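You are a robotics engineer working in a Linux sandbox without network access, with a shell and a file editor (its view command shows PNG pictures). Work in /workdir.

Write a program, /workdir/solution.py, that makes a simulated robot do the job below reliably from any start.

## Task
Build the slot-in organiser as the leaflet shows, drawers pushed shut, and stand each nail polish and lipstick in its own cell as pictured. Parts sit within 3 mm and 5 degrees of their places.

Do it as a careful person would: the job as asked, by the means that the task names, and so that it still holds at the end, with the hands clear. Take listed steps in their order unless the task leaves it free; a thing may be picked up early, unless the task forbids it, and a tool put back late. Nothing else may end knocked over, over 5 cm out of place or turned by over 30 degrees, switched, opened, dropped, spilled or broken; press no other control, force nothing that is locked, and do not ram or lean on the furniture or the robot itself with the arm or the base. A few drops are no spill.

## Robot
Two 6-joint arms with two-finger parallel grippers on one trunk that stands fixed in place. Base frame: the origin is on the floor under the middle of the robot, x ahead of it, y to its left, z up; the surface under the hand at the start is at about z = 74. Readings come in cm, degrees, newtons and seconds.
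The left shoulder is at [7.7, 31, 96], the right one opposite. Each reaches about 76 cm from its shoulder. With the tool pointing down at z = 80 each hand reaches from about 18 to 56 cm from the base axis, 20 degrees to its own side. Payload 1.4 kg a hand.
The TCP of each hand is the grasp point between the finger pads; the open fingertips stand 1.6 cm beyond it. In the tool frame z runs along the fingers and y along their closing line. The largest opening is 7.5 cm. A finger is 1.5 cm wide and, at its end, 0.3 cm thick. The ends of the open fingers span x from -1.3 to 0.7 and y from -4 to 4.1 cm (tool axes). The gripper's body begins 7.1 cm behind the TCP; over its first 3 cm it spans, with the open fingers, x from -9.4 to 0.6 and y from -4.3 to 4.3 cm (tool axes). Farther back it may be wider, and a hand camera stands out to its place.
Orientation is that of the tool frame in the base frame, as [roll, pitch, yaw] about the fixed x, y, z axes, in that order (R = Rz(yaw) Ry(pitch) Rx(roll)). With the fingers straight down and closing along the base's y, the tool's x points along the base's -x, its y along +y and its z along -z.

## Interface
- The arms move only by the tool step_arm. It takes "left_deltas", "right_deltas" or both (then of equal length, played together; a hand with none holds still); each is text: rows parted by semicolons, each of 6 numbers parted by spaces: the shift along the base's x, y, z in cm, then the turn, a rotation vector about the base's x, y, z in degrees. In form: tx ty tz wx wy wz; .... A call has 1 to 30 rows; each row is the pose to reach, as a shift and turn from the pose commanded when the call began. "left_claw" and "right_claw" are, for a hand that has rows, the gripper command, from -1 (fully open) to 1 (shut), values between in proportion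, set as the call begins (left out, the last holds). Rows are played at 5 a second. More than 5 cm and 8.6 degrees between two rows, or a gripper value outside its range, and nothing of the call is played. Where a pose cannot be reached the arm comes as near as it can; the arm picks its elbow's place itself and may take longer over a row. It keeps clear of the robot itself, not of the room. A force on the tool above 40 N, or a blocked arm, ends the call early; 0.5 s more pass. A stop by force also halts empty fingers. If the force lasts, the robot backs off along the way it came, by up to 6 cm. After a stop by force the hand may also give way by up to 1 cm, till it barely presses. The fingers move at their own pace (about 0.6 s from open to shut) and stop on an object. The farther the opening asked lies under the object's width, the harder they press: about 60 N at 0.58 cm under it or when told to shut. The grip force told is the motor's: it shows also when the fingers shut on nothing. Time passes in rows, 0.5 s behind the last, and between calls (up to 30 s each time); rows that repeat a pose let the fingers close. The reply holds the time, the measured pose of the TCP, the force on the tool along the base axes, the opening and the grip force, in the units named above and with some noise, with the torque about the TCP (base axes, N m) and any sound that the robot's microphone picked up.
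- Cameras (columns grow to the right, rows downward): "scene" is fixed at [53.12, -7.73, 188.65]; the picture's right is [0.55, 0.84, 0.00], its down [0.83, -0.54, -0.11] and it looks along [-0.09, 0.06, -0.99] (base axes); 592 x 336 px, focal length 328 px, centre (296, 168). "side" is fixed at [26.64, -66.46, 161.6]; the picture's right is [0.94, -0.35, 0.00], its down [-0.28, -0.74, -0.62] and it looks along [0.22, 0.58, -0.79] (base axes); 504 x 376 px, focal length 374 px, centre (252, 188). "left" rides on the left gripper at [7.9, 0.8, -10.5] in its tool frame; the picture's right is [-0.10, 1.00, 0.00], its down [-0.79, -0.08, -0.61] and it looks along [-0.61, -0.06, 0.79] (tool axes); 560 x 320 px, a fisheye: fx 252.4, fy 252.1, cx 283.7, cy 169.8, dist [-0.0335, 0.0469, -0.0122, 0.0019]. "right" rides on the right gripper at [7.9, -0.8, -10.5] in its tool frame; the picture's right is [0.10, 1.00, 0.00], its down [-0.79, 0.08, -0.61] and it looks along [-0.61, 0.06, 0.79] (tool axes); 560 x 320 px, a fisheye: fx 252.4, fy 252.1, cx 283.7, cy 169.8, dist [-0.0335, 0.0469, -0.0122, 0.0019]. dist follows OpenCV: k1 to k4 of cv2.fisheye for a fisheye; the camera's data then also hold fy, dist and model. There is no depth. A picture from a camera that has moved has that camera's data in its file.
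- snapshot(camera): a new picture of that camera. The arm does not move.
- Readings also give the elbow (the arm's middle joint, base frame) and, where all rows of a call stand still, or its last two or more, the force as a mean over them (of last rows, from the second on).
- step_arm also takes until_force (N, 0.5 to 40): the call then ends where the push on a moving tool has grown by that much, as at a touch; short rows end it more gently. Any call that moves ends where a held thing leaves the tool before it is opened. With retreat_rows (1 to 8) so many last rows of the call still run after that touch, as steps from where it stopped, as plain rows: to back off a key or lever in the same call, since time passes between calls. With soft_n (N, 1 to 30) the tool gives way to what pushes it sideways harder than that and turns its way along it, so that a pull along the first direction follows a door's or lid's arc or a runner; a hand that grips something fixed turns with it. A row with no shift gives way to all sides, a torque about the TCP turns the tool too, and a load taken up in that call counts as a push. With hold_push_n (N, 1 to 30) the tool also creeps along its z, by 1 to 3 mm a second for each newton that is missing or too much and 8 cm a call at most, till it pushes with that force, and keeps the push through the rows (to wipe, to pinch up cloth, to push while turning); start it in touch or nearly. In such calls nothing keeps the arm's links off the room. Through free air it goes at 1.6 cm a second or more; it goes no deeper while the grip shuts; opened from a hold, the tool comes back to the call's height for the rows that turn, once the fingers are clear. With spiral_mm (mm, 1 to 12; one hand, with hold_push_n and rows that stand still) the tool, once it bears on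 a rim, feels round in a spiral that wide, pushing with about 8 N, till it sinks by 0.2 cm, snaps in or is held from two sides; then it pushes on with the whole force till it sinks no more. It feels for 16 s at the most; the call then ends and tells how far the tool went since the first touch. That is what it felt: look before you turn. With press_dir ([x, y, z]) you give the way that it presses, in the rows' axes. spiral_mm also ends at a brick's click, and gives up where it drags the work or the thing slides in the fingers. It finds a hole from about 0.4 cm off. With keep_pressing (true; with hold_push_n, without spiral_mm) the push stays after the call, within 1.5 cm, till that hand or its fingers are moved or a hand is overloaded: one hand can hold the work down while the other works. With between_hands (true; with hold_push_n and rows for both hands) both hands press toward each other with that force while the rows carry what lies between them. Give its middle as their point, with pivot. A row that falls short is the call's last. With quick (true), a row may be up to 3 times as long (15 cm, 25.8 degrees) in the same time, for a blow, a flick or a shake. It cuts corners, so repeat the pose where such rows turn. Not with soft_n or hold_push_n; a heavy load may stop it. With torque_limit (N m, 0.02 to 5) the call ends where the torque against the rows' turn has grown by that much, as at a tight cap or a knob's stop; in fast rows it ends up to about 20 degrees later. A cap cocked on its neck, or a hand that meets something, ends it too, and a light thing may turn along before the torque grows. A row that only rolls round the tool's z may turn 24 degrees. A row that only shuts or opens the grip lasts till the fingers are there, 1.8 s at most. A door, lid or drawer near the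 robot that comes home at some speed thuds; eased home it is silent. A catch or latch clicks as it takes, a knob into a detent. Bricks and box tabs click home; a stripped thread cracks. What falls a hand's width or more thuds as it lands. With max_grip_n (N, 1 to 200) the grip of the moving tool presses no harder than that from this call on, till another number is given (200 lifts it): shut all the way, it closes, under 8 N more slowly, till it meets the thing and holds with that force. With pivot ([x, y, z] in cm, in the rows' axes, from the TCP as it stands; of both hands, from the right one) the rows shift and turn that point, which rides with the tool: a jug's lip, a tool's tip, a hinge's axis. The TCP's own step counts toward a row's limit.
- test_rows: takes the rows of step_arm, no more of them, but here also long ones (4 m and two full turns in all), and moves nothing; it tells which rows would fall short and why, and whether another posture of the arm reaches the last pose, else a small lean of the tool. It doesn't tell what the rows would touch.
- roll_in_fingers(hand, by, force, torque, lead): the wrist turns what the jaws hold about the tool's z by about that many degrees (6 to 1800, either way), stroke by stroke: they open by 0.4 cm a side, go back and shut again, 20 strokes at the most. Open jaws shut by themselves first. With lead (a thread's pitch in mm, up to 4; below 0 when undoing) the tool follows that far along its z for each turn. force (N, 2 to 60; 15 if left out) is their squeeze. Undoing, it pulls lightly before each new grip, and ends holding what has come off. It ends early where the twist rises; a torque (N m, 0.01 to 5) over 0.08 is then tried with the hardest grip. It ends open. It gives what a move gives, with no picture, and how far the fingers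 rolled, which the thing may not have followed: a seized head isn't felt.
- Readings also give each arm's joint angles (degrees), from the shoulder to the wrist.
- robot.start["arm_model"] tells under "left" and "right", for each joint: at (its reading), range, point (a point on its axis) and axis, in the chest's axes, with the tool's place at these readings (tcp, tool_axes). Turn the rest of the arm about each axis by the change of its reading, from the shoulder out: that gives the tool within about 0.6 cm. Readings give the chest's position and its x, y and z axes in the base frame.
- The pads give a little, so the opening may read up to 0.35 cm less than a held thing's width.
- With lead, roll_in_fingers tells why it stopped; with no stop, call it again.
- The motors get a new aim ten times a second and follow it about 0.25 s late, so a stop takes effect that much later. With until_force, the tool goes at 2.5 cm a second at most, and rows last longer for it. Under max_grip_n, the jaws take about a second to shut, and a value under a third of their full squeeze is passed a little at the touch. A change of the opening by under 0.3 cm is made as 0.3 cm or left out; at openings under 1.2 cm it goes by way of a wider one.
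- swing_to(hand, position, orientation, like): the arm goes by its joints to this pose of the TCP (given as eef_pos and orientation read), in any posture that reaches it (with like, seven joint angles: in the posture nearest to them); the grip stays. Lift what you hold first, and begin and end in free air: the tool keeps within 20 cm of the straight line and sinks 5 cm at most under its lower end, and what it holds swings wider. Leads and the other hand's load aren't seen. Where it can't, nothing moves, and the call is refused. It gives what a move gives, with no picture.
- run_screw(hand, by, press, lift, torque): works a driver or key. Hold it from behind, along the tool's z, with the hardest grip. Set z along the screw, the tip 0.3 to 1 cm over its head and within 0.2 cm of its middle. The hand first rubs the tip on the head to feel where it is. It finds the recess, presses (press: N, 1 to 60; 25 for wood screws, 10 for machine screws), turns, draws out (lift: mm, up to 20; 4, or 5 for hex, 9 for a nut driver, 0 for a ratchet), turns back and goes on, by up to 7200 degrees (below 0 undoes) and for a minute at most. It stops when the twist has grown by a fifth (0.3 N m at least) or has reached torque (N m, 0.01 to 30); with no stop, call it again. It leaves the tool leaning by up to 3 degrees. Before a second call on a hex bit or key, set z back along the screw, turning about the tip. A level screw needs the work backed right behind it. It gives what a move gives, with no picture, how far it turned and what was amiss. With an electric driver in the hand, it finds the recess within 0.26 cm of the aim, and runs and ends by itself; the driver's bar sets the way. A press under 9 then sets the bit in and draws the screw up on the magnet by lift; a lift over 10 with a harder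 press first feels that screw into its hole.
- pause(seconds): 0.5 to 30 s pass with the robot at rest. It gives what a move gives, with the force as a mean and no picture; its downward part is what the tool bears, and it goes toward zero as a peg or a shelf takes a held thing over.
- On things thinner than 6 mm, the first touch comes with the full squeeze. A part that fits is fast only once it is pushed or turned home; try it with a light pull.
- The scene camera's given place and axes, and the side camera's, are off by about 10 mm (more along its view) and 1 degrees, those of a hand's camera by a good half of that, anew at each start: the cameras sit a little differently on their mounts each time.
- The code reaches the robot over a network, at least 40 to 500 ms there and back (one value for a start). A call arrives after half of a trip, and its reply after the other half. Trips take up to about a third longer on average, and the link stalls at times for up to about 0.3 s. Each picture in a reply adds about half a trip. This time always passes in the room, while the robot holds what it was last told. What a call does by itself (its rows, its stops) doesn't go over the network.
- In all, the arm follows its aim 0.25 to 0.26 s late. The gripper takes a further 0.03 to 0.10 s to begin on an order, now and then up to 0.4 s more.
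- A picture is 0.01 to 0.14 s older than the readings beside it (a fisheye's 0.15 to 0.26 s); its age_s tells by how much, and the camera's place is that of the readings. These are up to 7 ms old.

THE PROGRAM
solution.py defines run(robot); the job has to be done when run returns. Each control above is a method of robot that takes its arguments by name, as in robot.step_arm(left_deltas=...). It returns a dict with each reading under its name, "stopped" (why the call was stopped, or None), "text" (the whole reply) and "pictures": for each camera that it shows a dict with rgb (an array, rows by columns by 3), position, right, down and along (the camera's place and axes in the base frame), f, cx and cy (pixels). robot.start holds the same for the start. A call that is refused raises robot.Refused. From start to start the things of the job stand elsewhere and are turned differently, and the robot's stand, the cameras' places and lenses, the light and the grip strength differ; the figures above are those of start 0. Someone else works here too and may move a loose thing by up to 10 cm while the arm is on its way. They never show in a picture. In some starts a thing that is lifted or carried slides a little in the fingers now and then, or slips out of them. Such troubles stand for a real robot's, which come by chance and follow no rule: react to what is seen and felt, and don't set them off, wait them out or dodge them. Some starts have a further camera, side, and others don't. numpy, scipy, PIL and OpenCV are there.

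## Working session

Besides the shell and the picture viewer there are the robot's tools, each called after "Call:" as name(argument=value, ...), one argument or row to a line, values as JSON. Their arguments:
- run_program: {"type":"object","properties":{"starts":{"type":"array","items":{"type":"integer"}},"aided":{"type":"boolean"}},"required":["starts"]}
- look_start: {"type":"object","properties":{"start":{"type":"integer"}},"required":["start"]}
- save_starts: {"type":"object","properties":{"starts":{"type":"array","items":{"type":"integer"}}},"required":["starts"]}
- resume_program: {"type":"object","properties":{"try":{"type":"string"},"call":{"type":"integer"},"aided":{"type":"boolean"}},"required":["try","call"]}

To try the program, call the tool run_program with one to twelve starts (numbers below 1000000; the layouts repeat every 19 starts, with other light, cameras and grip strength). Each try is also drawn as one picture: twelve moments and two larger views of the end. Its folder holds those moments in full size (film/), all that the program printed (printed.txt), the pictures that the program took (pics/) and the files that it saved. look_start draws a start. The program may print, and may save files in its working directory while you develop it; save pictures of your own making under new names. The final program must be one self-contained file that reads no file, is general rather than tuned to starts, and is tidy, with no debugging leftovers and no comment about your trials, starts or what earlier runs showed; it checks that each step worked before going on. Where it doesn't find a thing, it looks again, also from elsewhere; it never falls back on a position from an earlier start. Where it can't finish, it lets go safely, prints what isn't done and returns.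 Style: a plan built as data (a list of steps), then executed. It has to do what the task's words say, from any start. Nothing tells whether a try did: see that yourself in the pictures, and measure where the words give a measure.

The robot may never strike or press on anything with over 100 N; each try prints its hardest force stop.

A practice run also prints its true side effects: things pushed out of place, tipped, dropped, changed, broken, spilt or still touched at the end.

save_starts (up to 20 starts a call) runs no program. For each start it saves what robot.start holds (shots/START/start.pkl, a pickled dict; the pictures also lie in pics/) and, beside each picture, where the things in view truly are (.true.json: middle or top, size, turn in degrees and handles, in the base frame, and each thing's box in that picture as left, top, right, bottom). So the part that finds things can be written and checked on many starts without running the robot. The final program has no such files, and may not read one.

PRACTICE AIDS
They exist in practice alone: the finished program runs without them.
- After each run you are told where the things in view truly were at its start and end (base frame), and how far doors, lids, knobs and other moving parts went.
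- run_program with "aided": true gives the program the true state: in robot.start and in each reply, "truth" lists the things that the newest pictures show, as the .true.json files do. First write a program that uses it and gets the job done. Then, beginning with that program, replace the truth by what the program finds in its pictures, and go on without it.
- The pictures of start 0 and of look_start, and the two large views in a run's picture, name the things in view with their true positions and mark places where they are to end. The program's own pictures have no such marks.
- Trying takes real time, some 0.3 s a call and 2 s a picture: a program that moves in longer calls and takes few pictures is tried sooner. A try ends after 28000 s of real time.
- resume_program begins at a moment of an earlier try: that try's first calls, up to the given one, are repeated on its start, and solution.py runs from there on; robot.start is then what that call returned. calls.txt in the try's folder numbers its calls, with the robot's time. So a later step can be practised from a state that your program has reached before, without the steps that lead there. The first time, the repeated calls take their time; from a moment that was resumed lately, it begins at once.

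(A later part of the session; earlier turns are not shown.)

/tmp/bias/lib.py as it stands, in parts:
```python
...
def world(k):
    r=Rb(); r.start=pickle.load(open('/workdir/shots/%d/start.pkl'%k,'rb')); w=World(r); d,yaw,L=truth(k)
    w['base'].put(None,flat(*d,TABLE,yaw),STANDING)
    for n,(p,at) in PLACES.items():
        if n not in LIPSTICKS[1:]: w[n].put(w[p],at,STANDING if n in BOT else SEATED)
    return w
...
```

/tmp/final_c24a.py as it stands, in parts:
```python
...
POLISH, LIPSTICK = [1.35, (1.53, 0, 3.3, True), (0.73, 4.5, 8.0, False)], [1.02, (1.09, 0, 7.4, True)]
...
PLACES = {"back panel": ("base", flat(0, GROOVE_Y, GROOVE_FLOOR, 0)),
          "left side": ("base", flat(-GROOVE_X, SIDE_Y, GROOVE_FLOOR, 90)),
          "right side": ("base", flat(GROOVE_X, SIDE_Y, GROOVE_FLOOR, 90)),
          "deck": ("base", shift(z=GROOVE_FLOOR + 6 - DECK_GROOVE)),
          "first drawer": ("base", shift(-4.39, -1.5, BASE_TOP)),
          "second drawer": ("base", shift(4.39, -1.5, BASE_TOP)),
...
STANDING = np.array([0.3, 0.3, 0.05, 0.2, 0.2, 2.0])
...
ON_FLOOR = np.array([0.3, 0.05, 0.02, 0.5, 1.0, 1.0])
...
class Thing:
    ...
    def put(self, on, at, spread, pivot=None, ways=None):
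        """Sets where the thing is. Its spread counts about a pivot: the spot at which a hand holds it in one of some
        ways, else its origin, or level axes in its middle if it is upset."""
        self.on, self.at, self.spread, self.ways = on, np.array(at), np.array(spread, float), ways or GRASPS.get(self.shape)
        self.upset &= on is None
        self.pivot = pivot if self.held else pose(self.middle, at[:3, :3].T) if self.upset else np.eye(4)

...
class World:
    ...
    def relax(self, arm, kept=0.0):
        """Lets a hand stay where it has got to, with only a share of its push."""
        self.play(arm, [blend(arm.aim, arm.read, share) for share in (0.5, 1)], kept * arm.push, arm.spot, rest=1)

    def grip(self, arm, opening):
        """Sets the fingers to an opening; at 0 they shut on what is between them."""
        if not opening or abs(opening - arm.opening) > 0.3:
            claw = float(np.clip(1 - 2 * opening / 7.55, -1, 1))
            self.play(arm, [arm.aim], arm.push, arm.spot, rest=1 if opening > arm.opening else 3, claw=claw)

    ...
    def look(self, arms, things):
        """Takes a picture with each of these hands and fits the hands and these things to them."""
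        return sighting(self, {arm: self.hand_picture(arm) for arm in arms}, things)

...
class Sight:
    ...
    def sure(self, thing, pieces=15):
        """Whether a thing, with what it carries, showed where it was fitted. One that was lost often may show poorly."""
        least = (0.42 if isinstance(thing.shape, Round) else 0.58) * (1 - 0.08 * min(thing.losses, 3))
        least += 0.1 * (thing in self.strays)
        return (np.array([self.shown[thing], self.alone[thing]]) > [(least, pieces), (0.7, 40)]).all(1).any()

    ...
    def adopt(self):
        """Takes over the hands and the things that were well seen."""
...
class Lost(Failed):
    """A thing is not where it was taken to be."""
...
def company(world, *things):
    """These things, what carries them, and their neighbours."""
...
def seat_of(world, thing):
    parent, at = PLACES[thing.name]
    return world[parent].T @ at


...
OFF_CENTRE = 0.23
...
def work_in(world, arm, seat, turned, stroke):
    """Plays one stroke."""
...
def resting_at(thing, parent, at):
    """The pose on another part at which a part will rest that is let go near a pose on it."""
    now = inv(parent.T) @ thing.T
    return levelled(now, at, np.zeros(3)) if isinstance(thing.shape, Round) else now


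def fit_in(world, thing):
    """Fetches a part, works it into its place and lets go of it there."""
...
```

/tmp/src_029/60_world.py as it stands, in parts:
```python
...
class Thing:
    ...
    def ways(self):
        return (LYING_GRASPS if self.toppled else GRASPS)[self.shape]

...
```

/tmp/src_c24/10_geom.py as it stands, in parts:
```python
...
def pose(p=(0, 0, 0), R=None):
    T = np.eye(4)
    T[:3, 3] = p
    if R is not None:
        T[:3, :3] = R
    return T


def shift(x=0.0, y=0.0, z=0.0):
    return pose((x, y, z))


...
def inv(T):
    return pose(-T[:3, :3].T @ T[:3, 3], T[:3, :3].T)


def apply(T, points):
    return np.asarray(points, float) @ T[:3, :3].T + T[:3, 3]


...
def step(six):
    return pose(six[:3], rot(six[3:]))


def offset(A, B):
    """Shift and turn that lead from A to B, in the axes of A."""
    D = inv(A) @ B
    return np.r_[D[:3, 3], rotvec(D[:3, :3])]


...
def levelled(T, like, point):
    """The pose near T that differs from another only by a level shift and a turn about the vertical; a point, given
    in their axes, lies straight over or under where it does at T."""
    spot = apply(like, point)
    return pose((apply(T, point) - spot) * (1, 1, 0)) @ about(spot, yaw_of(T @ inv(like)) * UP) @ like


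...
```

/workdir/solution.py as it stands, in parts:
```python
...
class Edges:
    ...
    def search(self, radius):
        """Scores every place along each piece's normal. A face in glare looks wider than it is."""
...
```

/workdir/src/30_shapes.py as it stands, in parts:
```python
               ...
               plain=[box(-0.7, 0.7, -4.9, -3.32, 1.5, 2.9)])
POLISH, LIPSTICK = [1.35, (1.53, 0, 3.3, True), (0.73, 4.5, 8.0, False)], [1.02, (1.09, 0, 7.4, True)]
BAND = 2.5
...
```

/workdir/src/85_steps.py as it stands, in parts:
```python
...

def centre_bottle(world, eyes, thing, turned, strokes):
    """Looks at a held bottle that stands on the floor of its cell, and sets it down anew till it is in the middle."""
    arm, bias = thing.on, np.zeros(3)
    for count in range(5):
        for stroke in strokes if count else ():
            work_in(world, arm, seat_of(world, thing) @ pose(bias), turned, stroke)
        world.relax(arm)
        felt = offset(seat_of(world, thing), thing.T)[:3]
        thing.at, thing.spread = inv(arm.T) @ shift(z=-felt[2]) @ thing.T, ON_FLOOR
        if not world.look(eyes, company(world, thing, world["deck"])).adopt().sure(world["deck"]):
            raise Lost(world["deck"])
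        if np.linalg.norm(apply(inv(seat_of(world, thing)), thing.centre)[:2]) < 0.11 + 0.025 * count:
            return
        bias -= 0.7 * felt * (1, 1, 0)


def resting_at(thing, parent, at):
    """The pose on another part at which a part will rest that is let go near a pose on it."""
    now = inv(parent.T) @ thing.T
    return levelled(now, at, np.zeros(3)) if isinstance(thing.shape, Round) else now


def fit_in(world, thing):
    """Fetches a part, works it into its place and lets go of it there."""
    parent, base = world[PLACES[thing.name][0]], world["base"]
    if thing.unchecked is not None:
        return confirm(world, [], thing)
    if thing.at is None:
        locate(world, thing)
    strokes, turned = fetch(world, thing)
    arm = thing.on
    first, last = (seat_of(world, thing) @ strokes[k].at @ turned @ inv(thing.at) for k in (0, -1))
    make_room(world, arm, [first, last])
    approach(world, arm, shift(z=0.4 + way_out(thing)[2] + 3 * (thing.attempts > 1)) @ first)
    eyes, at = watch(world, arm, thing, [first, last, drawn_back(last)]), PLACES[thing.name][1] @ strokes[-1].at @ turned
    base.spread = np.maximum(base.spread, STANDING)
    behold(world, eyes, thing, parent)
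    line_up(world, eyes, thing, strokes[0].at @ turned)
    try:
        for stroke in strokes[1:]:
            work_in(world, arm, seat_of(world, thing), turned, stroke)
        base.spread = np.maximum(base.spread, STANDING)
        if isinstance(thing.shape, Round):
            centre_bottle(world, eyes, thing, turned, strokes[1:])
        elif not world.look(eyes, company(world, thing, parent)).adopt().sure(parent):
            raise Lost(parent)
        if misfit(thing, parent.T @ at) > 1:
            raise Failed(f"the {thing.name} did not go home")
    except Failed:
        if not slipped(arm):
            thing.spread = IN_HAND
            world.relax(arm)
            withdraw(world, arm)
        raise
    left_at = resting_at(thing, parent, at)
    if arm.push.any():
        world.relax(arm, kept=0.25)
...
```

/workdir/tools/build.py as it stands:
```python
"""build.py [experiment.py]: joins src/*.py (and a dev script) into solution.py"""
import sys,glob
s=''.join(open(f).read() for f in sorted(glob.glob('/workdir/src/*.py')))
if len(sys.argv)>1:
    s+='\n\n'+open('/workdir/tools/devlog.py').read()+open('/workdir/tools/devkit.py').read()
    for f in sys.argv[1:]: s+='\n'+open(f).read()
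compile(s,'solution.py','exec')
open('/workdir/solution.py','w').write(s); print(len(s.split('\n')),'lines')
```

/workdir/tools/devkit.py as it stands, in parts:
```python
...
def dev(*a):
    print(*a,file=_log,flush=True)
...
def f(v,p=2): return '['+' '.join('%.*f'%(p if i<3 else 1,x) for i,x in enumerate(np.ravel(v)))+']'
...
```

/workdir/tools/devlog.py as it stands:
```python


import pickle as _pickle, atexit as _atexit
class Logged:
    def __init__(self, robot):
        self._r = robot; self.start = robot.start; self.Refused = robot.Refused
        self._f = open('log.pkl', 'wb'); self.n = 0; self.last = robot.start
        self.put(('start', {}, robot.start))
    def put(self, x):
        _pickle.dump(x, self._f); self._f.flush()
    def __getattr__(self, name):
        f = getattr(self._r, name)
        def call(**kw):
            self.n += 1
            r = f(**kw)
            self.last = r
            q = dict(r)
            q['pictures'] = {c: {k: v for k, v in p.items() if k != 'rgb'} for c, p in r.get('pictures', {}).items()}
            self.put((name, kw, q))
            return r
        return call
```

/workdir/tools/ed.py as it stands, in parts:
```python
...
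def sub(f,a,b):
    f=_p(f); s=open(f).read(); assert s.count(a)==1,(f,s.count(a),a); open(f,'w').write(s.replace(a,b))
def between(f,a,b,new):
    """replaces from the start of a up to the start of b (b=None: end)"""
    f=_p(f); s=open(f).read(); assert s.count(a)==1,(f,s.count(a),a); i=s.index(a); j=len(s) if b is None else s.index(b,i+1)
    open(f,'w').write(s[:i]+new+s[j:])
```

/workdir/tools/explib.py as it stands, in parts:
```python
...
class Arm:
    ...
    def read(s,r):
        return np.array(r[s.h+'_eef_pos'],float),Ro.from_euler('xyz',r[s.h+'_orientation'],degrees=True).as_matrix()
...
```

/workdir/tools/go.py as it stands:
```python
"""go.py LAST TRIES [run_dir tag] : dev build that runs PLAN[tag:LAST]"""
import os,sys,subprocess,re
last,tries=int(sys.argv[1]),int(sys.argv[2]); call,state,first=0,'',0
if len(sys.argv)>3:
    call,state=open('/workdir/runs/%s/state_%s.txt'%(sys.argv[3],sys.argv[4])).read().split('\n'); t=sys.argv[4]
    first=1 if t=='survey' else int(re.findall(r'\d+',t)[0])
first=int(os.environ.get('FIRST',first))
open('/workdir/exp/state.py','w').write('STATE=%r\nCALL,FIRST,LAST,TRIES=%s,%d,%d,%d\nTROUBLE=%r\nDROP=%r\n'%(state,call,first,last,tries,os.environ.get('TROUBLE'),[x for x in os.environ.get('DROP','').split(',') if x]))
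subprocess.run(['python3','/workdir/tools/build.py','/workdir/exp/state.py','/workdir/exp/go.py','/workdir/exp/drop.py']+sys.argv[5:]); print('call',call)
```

```bash
cd /workdir; sed -n 1,162p src/82_handling.py; cat src/88_recover.py; cat src/90_plan.py
```

```text
# ----------------------------------------------------------------------------------------------
# Taking, dragging and setting down
# ----------------------------------------------------------------------------------------------

LIFTED = [[shift(z=2), np.eye(4)]]


class Lost(Failed):
    """A thing is not where it was taken to be."""

    def __init__(self, thing):
        super().__init__(f"the {thing.name} is not where it was")
        self.thing = thing


def company(world, *things):
    """These things, what carries them, and their neighbours."""
    group = list(things) + world.near(things[-1].centre, 7)
    for thing in group:
        if isinstance(thing.on, Thing):
            group.append(thing.on)
    return list(dict.fromkeys(group))


def behold(world, arms, *things):
    """Looks at things and their neighbours; the things have to show."""
    sight = world.look(arms, company(world, *things)).adopt()
    for thing in reversed(things):
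        if not sight.sure(thing, pieces=8):
            raise Lost(thing)
    return sight


def hover(world, arm, thing, at, then):
    """Brings a hand to a pose given in a thing's axes, by sight, as long as it can go on from there to another."""
    for _ in range(3):
        if arm.slack(thing.T @ np.array([at, then])).min() < 0:
            raise NoWay(f"the {thing.name} is just out of reach")
        world.glide(arm, [thing.T @ at])
        behold(world, [arm], thing)
        if apart(arm.T, thing.T @ at)[0] < 0.6:
            break


def check_knob(world, view, drawer):
    """Makes sure that a drawer's knob is on the side that is taken for its front."""
    search, poses = searching(world, view.what, view.T, but=[drawer]), alike(drawer, drawer.T)
    marks = [search.facing(drawer, T) for T in poses]
    if marks[0] < -0.08 < max(marks):
        drawer.at = poses[np.argmax(marks)]
        raise Failed(f"the {drawer.name} faces another way")


def reach_for(world, arm, thing, ways, grip, up=UP, press=0.0, shut=0.0):
    """Brings the open fingers round a thing from one of its sides, to a grip, both given in its axes; presses them down
    with so many newtons and shuts them. Gives the hand's pose before they shut. The grip counts as missed till then.
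    They go deeper round a flat part that the other hand offers, as its edge looks nearer than it is."""
    top = (corners(thing.shape.hull) @ up).max()
    if thing.shape is RACK:
        top = TRAY_FLOOR + (3 if world["middle divider"].on is thing else RAIL)
    closing = unit(grip[:3, 1] - up * (grip[:3, 1] @ up))
    back = unit(closing * (grip[:3, 2] @ closing) - grip[:3, 2])
    depth = (top - apply(grip, TIP * UP) @ up + 0.5) / (back @ up) + 0.3
    thing.missed.append(grip)
    make_room(world, arm, [thing.T @ grip])
    approach(world, arm, shift(z=1.5) @ thing.T @ pose((depth + 2.5) * back) @ grip)
    thing.unsettle(STANDING)
    sight = behold(world, [arm], thing)
    if thing.shape is DRAWER and thing.on is None:
        check_knob(world, sight.views[arm], thing)
    world.grip(arm, ways.opening)
    depths = np.array([0.4, 0.9, 1.2]) * (thing.held and ways.width < 1)
    for aside, deeper, short in zip((0, 0.2, -0.2), depths, (0.45, 0.55, 0.65)):
        hover(world, arm, thing, pose(depth * back + aside * closing) @ grip, grip)
        poses = [thing.T @ pose(far * back + aside * closing) @ grip for far in (depth - 0.6, -deeper)]
        above = thing.T[:3, :3] @ up
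        world.move(arm, poses, 0.6, push=-press * above, spot=TIP * UP)
        before = arm.T
        if (arm.read - arm.aim)[:3, 3] @ above < short:
            world.grip(arm, shut)
            if -min(0.45, ways.width * 0.6) < arm.opening - ways.width < 0.35 + 0.8 * abs(grip[:3, 1] @ up):
                thing.missed.pop()
                return before
            world.grip(arm, ways.opening)
        world.move(arm, [pose(thing.T[:3, :3] @ back * depth) @ arm.T])
        thing.unsettle(STANDING)
        thing.spread = np.maximum(thing.spread, LEANING * (thing.on is world["rack"]))
    raise Failed(f"the fingers did not shut on the {thing.name}")


def seize(world, thing, hold):
    """Shuts a hand on a thing, which it then holds."""
    arm, ways = hold.arm, hold.ways
    grip, at = hold.take @ ways.taken[hold.index, hold.slant], ways.spots[hold.index]
    press = 1.5 * (thing.upset and ways is not GRASPS[thing.shape])
    before = reach_for(world, arm, thing, ways, grip, (hold.take @ at)[:3, 2], press)
    miss = offset(thing.T @ grip, before) * (1, 0, 1, 0, 1, 0)
    thing.put(arm, inv(ways.held[hold.index] @ step(miss)), IN_HAND, at, ways)
    arm.holds = thing


def righted(world, arm):
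    """A hand's pose at which the part that it holds leans no more than its rails allow, as far as there is room."""
    thing = arm.holds
    upright, most = flat(*thing.T[:3, 3], yaw_of(thing.T)), 1 - 4 / max(4, tilt_of(thing.T))
    poses = np.array([blend(thing.T, upright, share) for share in np.linspace(0, most, 7)]) @ inv(thing.at)
    room = world.room(poses, hand_balls(thing.ways.width))
    free = (arm.slack(shift(z=1.8) @ poses) > 0) & (room > min(0.8, room[0] - 0.1))
    return poses[np.cumprod(free[1:]).sum()]


def pick(world, thing, hold):
    """Takes a thing and draws it clear of what it stood on or in. One that sticks is left there."""
    arm, seated, stood = hold.arm, thing.rides_on(world["base"]), (thing.on, thing.at, thing.spread)
    seize(world, thing, hold)
    start = righted(world, arm) if stood[0] is world["rack"] else arm.T
    if seated:
        withdraw(world, arm)
    else:
        lift = (3.6 if thing.centre[2] > TABLE + 7 else 1.8) * ((start @ thing.at @ thing.pivot)[:3, 2] + UP) / 2
        world.move(arm, [start, pose(lift) @ start], 0.5, 2.5)
    if (arm.aim - arm.read)[2, 3] > 0.7:
        world.move(arm, [start], 0.5)
        let_go(world, arm, *stood)
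        thing.missed.append(hold.take @ hold.ways.taken[hold.index, hold.slant])
        raise Failed(f"the {thing.name} sticks")


def slipped(arm):
    """Whether what a hand is taken to hold has left its fingers."""
    return arm.holds is not None and arm.opening < arm.holds.ways.width * 0.4


def seat_of(world, thing):
    parent, at = PLACES[thing.name]
    return world[parent].T @ at


def way_out(thing):
    return np.array([0, -1.0, 0]) if thing.shape is DRAWER else UP


def withdraw(world, arm):
    """Draws a held part straight out of its place, to where its strokes begin."""
    thing, seat = arm.holds, seat_of(world, arm.holds)
    back = np.abs(way_out(thing)) * (variants(thing.shape)[0][0].at - inv(seat) @ thing.T)[:3, 3]
    world.move(arm, [pose(seat[:3, :3] @ back) @ arm.T], 0.5)


def let_go(world, arm, on, at, spread):
    """Opens the fingers round what they hold, which now rests at a pose on something, and draws them back."""
    thing, ways, arm.holds = arm.holds, arm.holds.ways, None
    thing.put(on, at, spread)
    world.grip(arm, ways.width + 1.2)
    world.move(arm, [drawn_back(arm.T)], 0.8)


def drawn_back(T):
    return shift(z=0.7) @ T @ shift(z=-3.3)



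# ----------------------------------------------------------------------------------------------
# Getting over troubles
# ----------------------------------------------------------------------------------------------


def let_fall(world, arm):
    """Notes where a part that has slipped out of a hand may have landed. Tells whether that is its place."""
    thing, arm.holds = arm.holds, None
    parent, at = PLACES[thing.name]
    turned = min(thing.ways.turns, key=lambda T: apart(seat_of(world, thing) @ T, thing.T)[1])
    miss = offset(seat_of(world, thing) @ turned, thing.T)
    if np.linalg.norm(miss[:2]) < 1 and miss[2] < 4.5 and np.linalg.norm(miss[3:]) < 10:
        thing.unchecked = at @ turned
        thing.put(world[parent], thing.unchecked, LET_GO)
        return True
    thing.upset = True
    thing.put(None, flat(*thing.centre[:2], world.floor(thing.centre), yaw_of(thing.T)), FALLEN)
    return False


def seek(world, thing, loose):
    """Finds a thing anew that is not where it was taken to be; one that may be loose, when lost again, in any pose."""
    thing.missed, thing.losses = thing.missed if thing.losses else [], thing.losses + 1
    if loose and thing.losses > 1 and not thing.held and thing.at is not None:
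        thing.upset, thing.unchecked = True, None
        thing.put(None, thing.T, FALLEN)
    if thing.on is world["rack"]:
        thing.put(thing.on, shift(*RAILS[thing.name][1:], TRAY_FLOOR), LEANING)
    while isinstance(thing.on, Thing):
        thing = thing.on
    if thing.held:
        thing.spread = 1.5 * IN_HAND
    else:
        thing.upset |= isinstance(thing.shape, Round)
        locate(world, thing)


def regroup(world, step, trouble, count):
    """Frees the hands after a step has failed so many times, and brings what is known of the room up to date."""
    for arm in filter(slipped, world.arms):
        thing = arm.holds
        if not let_fall(world, arm):
            world.lost.append(thing)
    if isinstance(trouble, Lost) and trouble.thing not in world.lost:
        world.lost.append(trouble.thing)
    for arm in sorted(world.arms, key=lambda each: -world.gaps(each.laden(each.T)).min()):
        crowded = between_arms(world, arm, [arm.T])[0] < ARMS_APART
        if arm.adrift:
            if not arm.holds:
                world.grip(arm, min(OPEN, arm.opening + 1.2))
            if not crowded:
                world.back_off(arm)
        if not isinstance(trouble, Lost) and not resting(arm):
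            world.look([arm], [arm.holds] * bool(arm.holds) + world.near(arm.T[:3, 3])).adopt()
        if not arm.holds and (crowded or count > 2):
            rest(world, arm)
    for arm in world.arms:
        if arm.adrift:
            world.back_off(arm)
        if arm.holds and arm.holds.name not in step.things:
            park(world, arm.holds)
    while world.lost:
        thing = world.lost[-1]
        try:
            seek(world, thing, step.action is fit_in and thing.name in step.things)
        except Missing:
            if thing.name in step.things or not isinstance(thing.shape, Round):
                raise
            thing.at = None
        world.lost.pop()


def give_up(world):
    """Sets down what the hands hold, puts the rack back and takes the hands clear, as far as each can be done."""
    chores = [(park, arm.holds) for arm in world.arms if arm.holds]
    chores += [(put_back, world["rack"])] * (world.site is not None) + [(rest, arm) for arm in world.arms]
    for chore, subject in chores:
        try:
            chore(world, subject)
        except Exception as trouble:
            print(f"Also not done: {trouble}.")


# ----------------------------------------------------------------------------------------------
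# The plan
# ----------------------------------------------------------------------------------------------

# What follows if a step fails: the end, as later ones build on it; the next step; or another go before the last step.
STOP, SKIP, DEFER = range(3)
Step = collections.namedtuple("Step", "words action things failing", defaults=[(), STOP])
PLAN = [Step("find the parts", survey),
        Step("choose where to build", choose_site),
        Step("set the base there", set_base, ["base"]),
        Step("draw the rack near", draw_near, ["rack"]),
        *[Step(f"slot in the {name}", fit_in, [name]) for name in ("back panel", "left side", "right side", "deck")],
        Step("make way for the drawers", make_way, ["rack"], SKIP),
        *[Step(words.format(name), action, [name]) for name in DRAWERS
          for words, action in (("slide in the {}", fit_in), ("push the {} shut", push_shut))],
        Step("draw the rack near again", draw_near_again, ["rack"], SKIP),
        *[Step(f"slot in the {place} divider", fit_in, [place + " divider"]) for place in ("long", "left", "right", "middle")],
        Step("put the rack back", put_back, ["rack"], DEFER),
        *[Step(f"stand the {name} in its cell", fit_in, [name], DEFER) for name in POLISHES + LIPSTICKS],
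        Step("take the hands clear", stand_back)]
ATTEMPTS = 9


def carry_out(world, step, trouble):
    """Does one step; after a trouble it takes stock and tries again. Gives the last trouble if it does not work out."""
    count = 0
    while count < ATTEMPTS:
        try:
            if trouble:
                regroup(world, step, trouble, count)
            step.action(world, *map(world.things.get, step.things))
            return None
        except Exception as error:
            trouble = error
            count += 4 if isinstance(error, Missing) else 1
    return trouble


def run(robot):
    world, steps, trouble, undone = World(robot), list(PLAN), None, []
    while steps:
        step = steps.pop(0)
        trouble = carry_out(world, step, trouble)
        if trouble and step.failing == DEFER:
            steps.insert(-1, step._replace(failing=SKIP))
        elif trouble:
            print(f"Could not {step.words}: {trouble}.")
            undone.append(step)
            if step.failing == STOP:
                give_up(world)
                undone, steps = undone + steps, []
    print("Not done: " + "; ".join(step.words for step in undone) + "." if undone else "The organiser is built and filled.")
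```

```bash
cd /workdir; cat exp/go.py; cat exp/drop.py | head -60; ls runs | tail -30; ls runs/063_start233 | head -60
```

```text
_regroup0=regroup
def regroup(w,step,trouble,count=1):
    import traceback
    if not isinstance(trouble,Failed): print('BUG',''.join(traceback.format_exception(type(trouble),trouble,trouble.__traceback__))[-500:])
    str(trouble)=='dropped' or print('F',NOW[0],'c%d'%w.robot.n,str(trouble)[:60]); dev('FAILED',trouble); mark(w,'f%d_%d'%(NOW[0],NOW[2])); NOW[2]+=1
    dev('##',NOW[0],NOW[1].action.__name__,*NOW[1].things,NOW[2])
    return _regroup0(w,step,trouble,count)
NOW=[0,None,0]
def run(robot):
    global ATTEMPTS
    robot=Logged(robot); ATTEMPTS=TRIES; e=None
    if STATE: robot.n=CALL; w=undump(robot,STATE)
    else: w=World(robot)
    if TROUBLE: e=Lost(w[TROUBLE]) if TROUBLE in w.things else Failed(TROUBLE)
    steps=list(enumerate(PLAN))[FIRST:LAST]
    while steps:
        k,s=steps.pop(0)
        NOW[:]=k,s,0; dev('##',k,s.action.__name__,*s.things,0)
        e=carry_out(w,s,e)
        if e:
            print('GAVE UP',k,e); dev('FAILED',e); mark(w,'end')
            if s.failing==STOP: return
            if s.failing==DEFER and LAST>90: steps.insert(-1,(k,s._replace(failing=SKIP)))
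        else: mark(w,str(k+1))
    print('done to',LAST)

_travel0=travel; DROPPED=set()
def travel(world,arm,goal):
    x=arm.holds
    if not x or x.name in DROPPED or not any(k in x.name for k in DROP): return _travel0(world,arm,goal)
    DROPPED.add(x.name); other=world.other(arm)
    poses=route(world,arm,goal,alone=not other.holds and not resting(other)); make_room(world,arm,poses)
    rows=paced(arm.aim,[arm.reading(T) for T in poses],3.0,7.0)
    rng=np.random.default_rng(int(abs(arm.read[0,3])*1000)); k=min(len(rows)-3,int(rng.choice([2,3,3,4,4,5,6,8,11])))
    world.play(arm,rows[:k]); dev('  DROP',x.name,k,f(x.centre,1))
    world.play(arm,rows[k:k+3],claw=float(1-2*(x.ways.width+1.0)/7.55)); world.grip(arm,0); arm.adrift=True
    raise Blocked('dropped')
062_start218
062_start219
062_start220
063_start221
063_start222
063_start223
063_start224
063_start225
063_start226
063_start227
063_start229
063_start233
063_start234
063_start238
063_start239
064_start233
065_start233
066_start222
067_start240
067_start241
067_start242
067_start243
067_start244
067_start245
067_start246
067_start247
067_start248
067_start249
067_start250
067_start251
L0006.jpg
L0006w.jpg
L0008.jpg
L0010.jpg
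L0012.jpg
L0014.jpg
L0016.jpg
L0019.jpg
L0026.jpg
L0029.jpg
L0031.jpg
L0039.jpg
L0042.jpg
L0045.jpg
L0052.jpg
L0054.jpg
L0056.jpg
L0060.jpg
L0067.jpg
L0069.jpg
L0072.jpg
L0080.jpg
L0083.jpg
L0091.jpg
L0096.jpg
L0098.jpg
L0101.jpg
L0108.jpg
L0111.jpg
L0122.jpg
L0127.jpg
L0130.jpg
L0133.jpg
L0140.jpg
L0143.jpg
L0146.jpg
L0157.jpg
L0162.jpg
L0164.jpg
L0167.jpg
L0176.jpg
L0179.jpg
L0187.jpg
L0192.jpg
L0194.jpg
L0197.jpg
L0202.jpg
L0208.jpg
L0211.jpg
L0214.jpg
L0223.jpg
L0226.jpg
L0236.jpg
L0241.jpg
L0243.jpg
L0246.jpg
L0248.jpg
L0252.jpg
L0255.jpg
L0262.jpg
```

```bash
cd /workdir; cat > /tmp/e25.py <<'EOF'
exec(open('/workdir/tools/ed.py').read())
sub('30_shapes','POLISH, LIPSTICK = [1.35, (1.53, 0, 3.3, True), (0.73, 4.5, 8.0, False)], [1.02, (1.09, 0, 7.4, True)]',
 'POLISH, LIPSTICK = [1.35, (1.53, 0, 3.37, True), (0.72, 4.5, 7.92, False)], [1.02, (1.09, 0, 7.25, True)]')
between('85_steps','def centre_bottle(','def fit_in(','''def resting_at(thing, parent, at):
    """The pose on another part at which a part will rest that is let go near a pose on it."""
    now = inv(parent.T) @ thing.T
    return levelled(now, at, np.zeros(3)) if isinstance(thing.shape, Round) else now


def off_centre(world, thing):
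    return np.linalg.norm(apply(inv(seat_of(world, thing)), thing.centre)[:2])


def settles_within(world, eyes, thing, leeway):
    """Loosens the fingers round a bottle in its cell and looks where it settles. If that is too far from the middle, they
    shut on it again."""
    arm, deck, hand, grasped = thing.on, world["deck"], inv(thing.at), (thing.spread, thing.pivot, thing.ways)
    world.grip(arm, thing.ways.width + 1.2)
    arm.holds = None
    thing.put(deck, resting_at(thing, deck, PLACES[thing.name][1]), STANDING)
    world.look(eyes, company(world, thing, deck)).adopt()
    centred = off_centre(world, thing) < leeway
    miss = offset(thing.T @ hand, arm.T) * (1 if centred else (1, 0, 1, 0, 1, 0))
    thing.put(arm, inv(hand @ step(miss)), *grasped)
    arm.holds = thing
    if not centred:
        world.grip(arm, 0)
    return centred


def centre_bottle(world, eyes, thing, turned, strokes):
    """Looks at a held bottle that stands on the floor of its cell, and sets it down anew till it is in the middle."""
    arm, bias = thing.on, np.zeros(3)
    for count in range(7):
        for stroke in strokes if count else ():
            work_in(world, arm, seat_of(world, thing) @ pose(bias), turned, stroke)
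        world.relax(arm)
        felt = offset(seat_of(world, thing), thing.T)[:3]
        thing.at, thing.spread = inv(arm.T) @ shift(z=-felt[2]) @ thing.T, ON_FLOOR
        if not world.look(eyes, company(world, thing, world["deck"])).adopt().sure(world["deck"]):
            raise Lost(world["deck"])
        if off_centre(world, thing) < OFF_CENTRE and settles_within(world, eyes, thing, 0.12 + 0.015 * count):
            return
        bias -= 0.7 * felt * (1, 1, 0)


''')
EOF
python3 /tmp/e25.py; cat src/10_geom.py | sed -n 1,200p | grep -n "def offset" -A10; grep -n "def step" -A6 src/10_geom.py; grep -n "def levelled" -A12 src/*.py; cat tools/build.py; ls exp; grep -n "misfit" -B2 -A8 exp/*.py | head -80
```

```text
91:def offset(A, B):
92-    """Shift and turn that lead from A to B, in the axes of A."""
93-    D = inv(A) @ B
94-    return np.r_[D[:3, 3], rotvec(D[:3, :3])]
95-
96-
97-def blend(A, B, share):
98-    R = rot(share * rotvec(B[:3, :3] @ A[:3, :3].T)) @ A[:3, :3]
99-    return pose(A[:3, 3] + share * (B[:3, 3] - A[:3, 3]), R)
100-
101-
87:def step(six):
88-    return pose(six[:3], rot(six[3:]))
89-
90-
91-def offset(A, B):
92-    """Shift and turn that lead from A to B, in the axes of A."""
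93-    D = inv(A) @ B
src/10_geom.py:116:def levelled(T, like, point):
src/10_geom.py-117-    """The pose near T that differs from another only by a level shift and a turn about the vertical; a point, given
src/10_geom.py-118-    in their axes, lies straight over or under where it does at T."""
src/10_geom.py-119-    spot = apply(like, point)
src/10_geom.py-120-    return pose((apply(T, point) - spot) * (1, 1, 0)) @ about(spot, yaw_of(T @ inv(like)) * UP) @ like
src/10_geom.py-121-
src/10_geom.py-122-
src/10_geom.py-123-def wrap(angle):
src/10_geom.py-124-    return (angle + 180.0) % 360.0 - 180.0
src/10_geom.py-125-
src/10_geom.py-126-
src/10_geom.py-127-def skew(v):
src/10_geom.py-128-    return np.array([[0, -v[2], v[1]], [v[2], 0, -v[0]], [-v[1], v[0], 0]])
"""build.py [experiment.py]: joins src/*.py (and a dev script) into solution.py"""
import sys,glob
s=''.join(open(f).read() for f in sorted(glob.glob('/workdir/src/*.py')))
if len(sys.argv)>1:
    s+='\n\n'+open('/workdir/tools/devlog.py').read()+open('/workdir/tools/devkit.py').read()
    for f in sys.argv[1:]: s+='\n'+open(f).read()
compile(s,'solution.py','exec')
open('/workdir/solution.py','w').write(s); print(len(s.split('\n')),'lines')
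body.py
drop.py
e1.py
e2.py
go.py
ho.py
ho2.py
s1.py
side.py
state.py
u1.py
```

```bash
cd /workdir; grep -n "misfit" -B1 -A6 tools/devlog.py tools/devkit.py | head -60; cat runs/063_start233/state_18.txt | head -c 20; echo; ls runs/063_start221 | grep state | tr '\n' ' '
```

```text
tools/devkit.py-81-
tools/devkit.py:82:_misfit0=misfit
tools/devkit.py:83:def misfit(thing,T):
tools/devkit.py:84:    r=_misfit0(thing,T); dev('   misfit %.2f'%r,f(offset(T,thing.T))); return r
tools/devkit.py-85-_learn0=Arm.learn
tools/devkit.py-86-def _learn(self,true,cov):
tools/devkit.py-87-    far=apart(self.seen_at,self.read); e=self.error(self.read); _learn0(self,true,cov)
tools/devkit.py-88-    print(self.name[0],*np.r_[far,self.solve(self.read)[0],self.errors[-1],self.errors[-1]-e].round(2),file=_errs,flush=True)
tools/devkit.py-89-Arm.learn=_learn; _errs=open('errs.txt','w')
tools/devkit.py-90-_take0,_ho0,_draw0,_exam0,_seize0=take_up,hand_over,draw_out,examine,seize
427
eJzsvHk8lW3b941k
state_1.txt state_10.txt state_11.txt state_12.txt state_13.txt state_14.txt state_15.txt state_16.txt state_17.txt state_18.txt state_19.txt state_2.txt state_20.txt state_21.txt state_22.txt state_23.txt state_24.txt state_25.txt state_26.txt state_27.txt state_3.txt state_4.txt state_5.txt state_6.txt state_7.txt state_8.txt state_9.txt state_f24_0.txt 
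```

```bash
cd /workdir; cat >> tools/devkit.py <<'EOF'
_settles0,_off0=settles_within,off_centre
def off_centre(world,thing):
    r=_off0(world,thing); dev('   offc',thing.name,'held' if thing.held else 'free','%.2f'%r,f(apply(inv(seat_of(world,thing)),thing.centre)[:2])); return r
EOF
FIRST=19 python3 tools/go.py 99 9 063_start233 18
```

```text
3659 lines
call 427
```

Call:
resume_program(
  try="063_start233",
  call=427,
)

```text
start 233: the program ran to its end; ended at 1534 s after 456 calls; force stops 0; side effects: none; picture: runs/069_start233/film.png
truly, at the start (base frame, cm): organiser base middle [52.6, -8.7, 75.0], turned 80.0 degrees; back panel middle [63.7, 26.5, 77.5], turned -90.0 degrees; side panel middle [59.3, 32.8, 77.5], turned -90.0 degrees; side panel middle [59.3, 20.2, 77.5], turned -90.0 degrees; small drawer middle [49.2, -33.0, 76.7], turned -93.0 degrees; small drawer middle [49.2, -44.5, 76.7], turned 8.0 degrees; top deck middle [61.6, -39.7, 76.2], turned -93.0 degrees; long divider middle [54.9, 26.5, 76.0], turned -90.0 degrees; short divider middle [50.7, 32.5, 76.0], turned -90.0 degrees; short divider middle [50.7, 20.5, 76.0], turned -90.0 degrees; short divider middle [46.5, 26.5, 76.0], turned -90.0 degrees; teal nail polish middle [35.5, -29.2, 78.0], turned 152.0 degrees; yellow nail polish middle [40.7, -29.8, 78.5], turned -93.0 degrees; blue nail polish middle [40.0, -48.8, 78.5], turned -153.0 degrees; green nail polish middle [40.4, -35.6, 78.5], turned -93.0 degrees; red lipstick middle [37.9, 31.9, 78.2], turned -134.0 degrees
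truly, at the end (base frame, cm): organiser base middle [40.3, 0.4, 75.0], turned -90.0 degrees; back panel middle [44.0, 0.5, 77.8], turned -89.0 degrees; side panel middle [40.3, 9.4, 77.8], turned 0.0 degrees; side panel middle [40.4, -8.4, 77.8], turned 1.0 degrees; small drawer middle [38.7, -3.9, 77.8], turned -90.0 degrees; small drawer middle [38.7, 4.9, 77.8], turned -89.0 degrees; top deck middle [40.2, 0.5, 81.9], turned -89.0 degrees; long divider middle [40.2, 0.5, 82.7], turned -89.0 degrees; short divider middle [40.2, 4.9, 82.7], turned -179.0 degrees; short divider middle [40.3, -3.9, 82.7], turned 1.0 degrees; short divider middle [40.2, 0.5, 82.7], turned 1.0 degrees; teal nail polish middle [42.1, 7.1, 85.2], turned -130.0 degrees; yellow nail polish middle [42.3, 2.8, 85.2], turned 56.0 degrees; blue nail polish middle [42.2, -1.7, 85.2], turned -33.0 degrees; green nail polish middle [42.3, -6.0, 85.2], turned 117.0 degrees; red lipstick middle [38.2, 7.0, 84.9], turned 168.0 degrees
F 25 c777 the purple lipstick does not sit in its place
done to 99
```

```bash
cd /workdir; grep -E "^##|offc|misfit|FAILED" runs/069_start233/dev.txt | cut -c1-110
```

```text
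## 19 fit_in teal polish 0
   offc teal polish held 0.23 [-0.20 -0.11]
   offc teal polish free 0.28 [-0.28 -0.02]
   offc teal polish held 0.09 [-0.02 -0.09]
   offc teal polish free 0.08 [0.00 -0.08]
   misfit 0.33 [-0.06 0.05 0.01 0.0 0.0 0.2]
   misfit 0.30 [-0.03 0.06 -0.01 0.0 0.0 0.2]
## 20 fit_in yellow polish 0
   offc yellow polish held 0.11 [-0.10 -0.05]
   offc yellow polish free 0.18 [-0.18 -0.05]
   offc yellow polish held 0.10 [-0.04 -0.09]
   offc yellow polish free 0.15 [-0.01 -0.15]
   offc yellow polish held 0.15 [0.11 -0.10]
   offc yellow polish free 0.22 [0.14 -0.17]
   offc yellow polish held 0.19 [-0.19 0.01]
   offc yellow polish free 0.17 [-0.16 -0.04]
   offc yellow polish held 0.17 [-0.03 -0.17]
   offc yellow polish free 0.22 [0.03 -0.22]
   offc yellow polish held 0.11 [-0.10 0.05]
   offc yellow polish free 0.06 [-0.06 -0.00]
   misfit 0.27 [0.06 0.02 0.02 0.0 -0.0 -0.1]
   misfit 0.22 [0.05 0.03 0.01 -0.0 -0.0 -0.1]
## 21 fit_in blue polish 0
   offc blue polish held 0.11 [-0.10 -0.03]
   offc blue polish free 0.19 [-0.19 0.00]
   offc blue polish held 0.11 [0.03 -0.11]
   offc blue polish free 0.11 [0.06 -0.09]
   misfit 0.48 [-0.06 0.09 -0.00 0.0 -0.0 -0.4]
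   misfit 0.49 [-0.05 0.10 0.00 -0.0 -0.0 -0.4]
## 22 fit_in green polish 0
   offc green polish held 0.19 [0.12 0.14]
   offc green polish free 0.13 [0.02 0.13]
   offc green polish held 0.06 [-0.05 -0.04]
   offc green polish free 0.11 [-0.08 -0.07]
   misfit 0.46 [-0.09 -0.05 -0.01 0.0 -0.1 0.0]
   misfit 0.46 [-0.09 -0.06 0.00 -0.0 -0.1 0.0]
## 23 fit_in red lipstick 0
   offc red lipstick held 0.21 [0.01 0.21]
   offc red lipstick free 0.21 [0.15 0.14]
   offc red lipstick held 0.19 [-0.08 0.18]
   offc red lipstick free 0.06 [0.04 0.05]
   misfit 0.27 [0.05 -0.04 0.02 -0.0 -0.0 0.2]
   misfit 0.45 [0.10 0.03 0.00 0.0 -0.0 0.2]
## 24 fit_in pink lipstick 0
   offc pink lipstick held 0.11 [0.08 -0.08]
   offc pink lipstick free 0.09 [0.04 -0.08]
   misfit 0.38 [0.08 -0.03 0.02 -0.0 -0.0 0.1]
   misfit 0.41 [0.09 0.01 0.02 -0.0 -0.0 0.1]
## 25 fit_in purple lipstick 0
   offc purple lipstick held 0.20 [0.04 -0.19]
   offc purple lipstick free 0.22 [-0.05 -0.22]
   offc purple lipstick held 0.19 [0.16 -0.10]
   offc purple lipstick free 0.63 [0.46 -0.43]
   offc purple lipstick held 0.26 [-0.12 0.22]
   offc purple lipstick held 0.36 [-0.27 0.24]
   offc purple lipstick held 0.18 [0.08 0.16]
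   offc purple lipstick free 0.43 [0.13 0.41]
   offc purple lipstick held 0.10 [0.02 0.10]
   offc purple lipstick free 0.62 [-0.05 0.62]
   offc purple lipstick held 0.13 [0.13 0.01]
   offc purple lipstick free 0.42 [0.20 0.36]
   misfit 0.89 [0.20 -0.11 0.00 -0.8 -0.0 0.2]
   misfit 1.82 [-0.19 -0.37 0.03 0.0 -0.0 0.2]
   misfit 1.87 [-0.21 -0.38 0.02 0.0 -0.0 0.2]
   misfit 1.75 [-0.17 -0.36 0.03 0.0 -0.0 0.2]
FAILED the purple lipstick does not sit in its place
## 25 fit_in purple lipstick 1
   offc purple lipstick held 0.29 [0.23 -0.18]
   offc purple lipstick held 0.33 [0.33 0.05]
   offc purple lipstick held 0.33 [0.28 0.17]
   offc purple lipstick held 0.17 [0.16 0.08]
   offc purple lipstick free 0.26 [0.12 0.23]
   offc purple lipstick held 0.10 [-0.10 -0.01]
   offc purple lipstick free 0.07 [-0.04 0.05]
   misfit 0.30 [-0.07 -0.01 0.02 -0.0 -0.0 0.4]
   misfit 0.51 [-0.09 -0.07 -0.00 0.0 -0.0 0.4]
## 26 fit_in orange lipstick 0
   offc orange lipstick held 0.40 [0.27 0.30]
   offc orange lipstick held 0.10 [-0.02 -0.10]
   offc orange lipstick free 0.04 [-0.03 0.03]
   misfit 0.19 [-0.02 0.03 0.02 -0.1 0.0 -0.3]
   misfit 0.21 [0.04 -0.03 0.04 -0.1 0.0 -0.3]
## 27 stand_back 0
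```

```bash
cd /workdir; python3 tools/build.py; awk 'length>130{print FILENAME": "FNR": "length}' solution.py; python3 - <<'EOF'
import ast,re,collections
s=open('/workdir/solution.py').read(); t=ast.parse(s)
names=set()
for n in ast.walk(t):
    if isinstance(n,(ast.FunctionDef,ast.ClassDef)): names.add(n.name)
for n in t.body:
    if isinstance(n,ast.Assign):
        for x in ast.walk(n):
            if isinstance(x,ast.Name) and isinstance(x.ctx,ast.Store): names.add(x.id)
c=collections.Counter(re.findall(r'[A-Za-z_]\w*',s))
print('unused',[n for n in names if c[n]<2])
print([l for l in s.split('\n') if re.search(r'\bopen\(|dev\(|pickle|truth|trial|start \d',l)])
EOF
rm -rf /tmp/src_c25; cp -r src /tmp/src_c25; cp solution.py /tmp/final_c25a.py
```

```text
3481 lines
unused ['__getitem__']
[]
```

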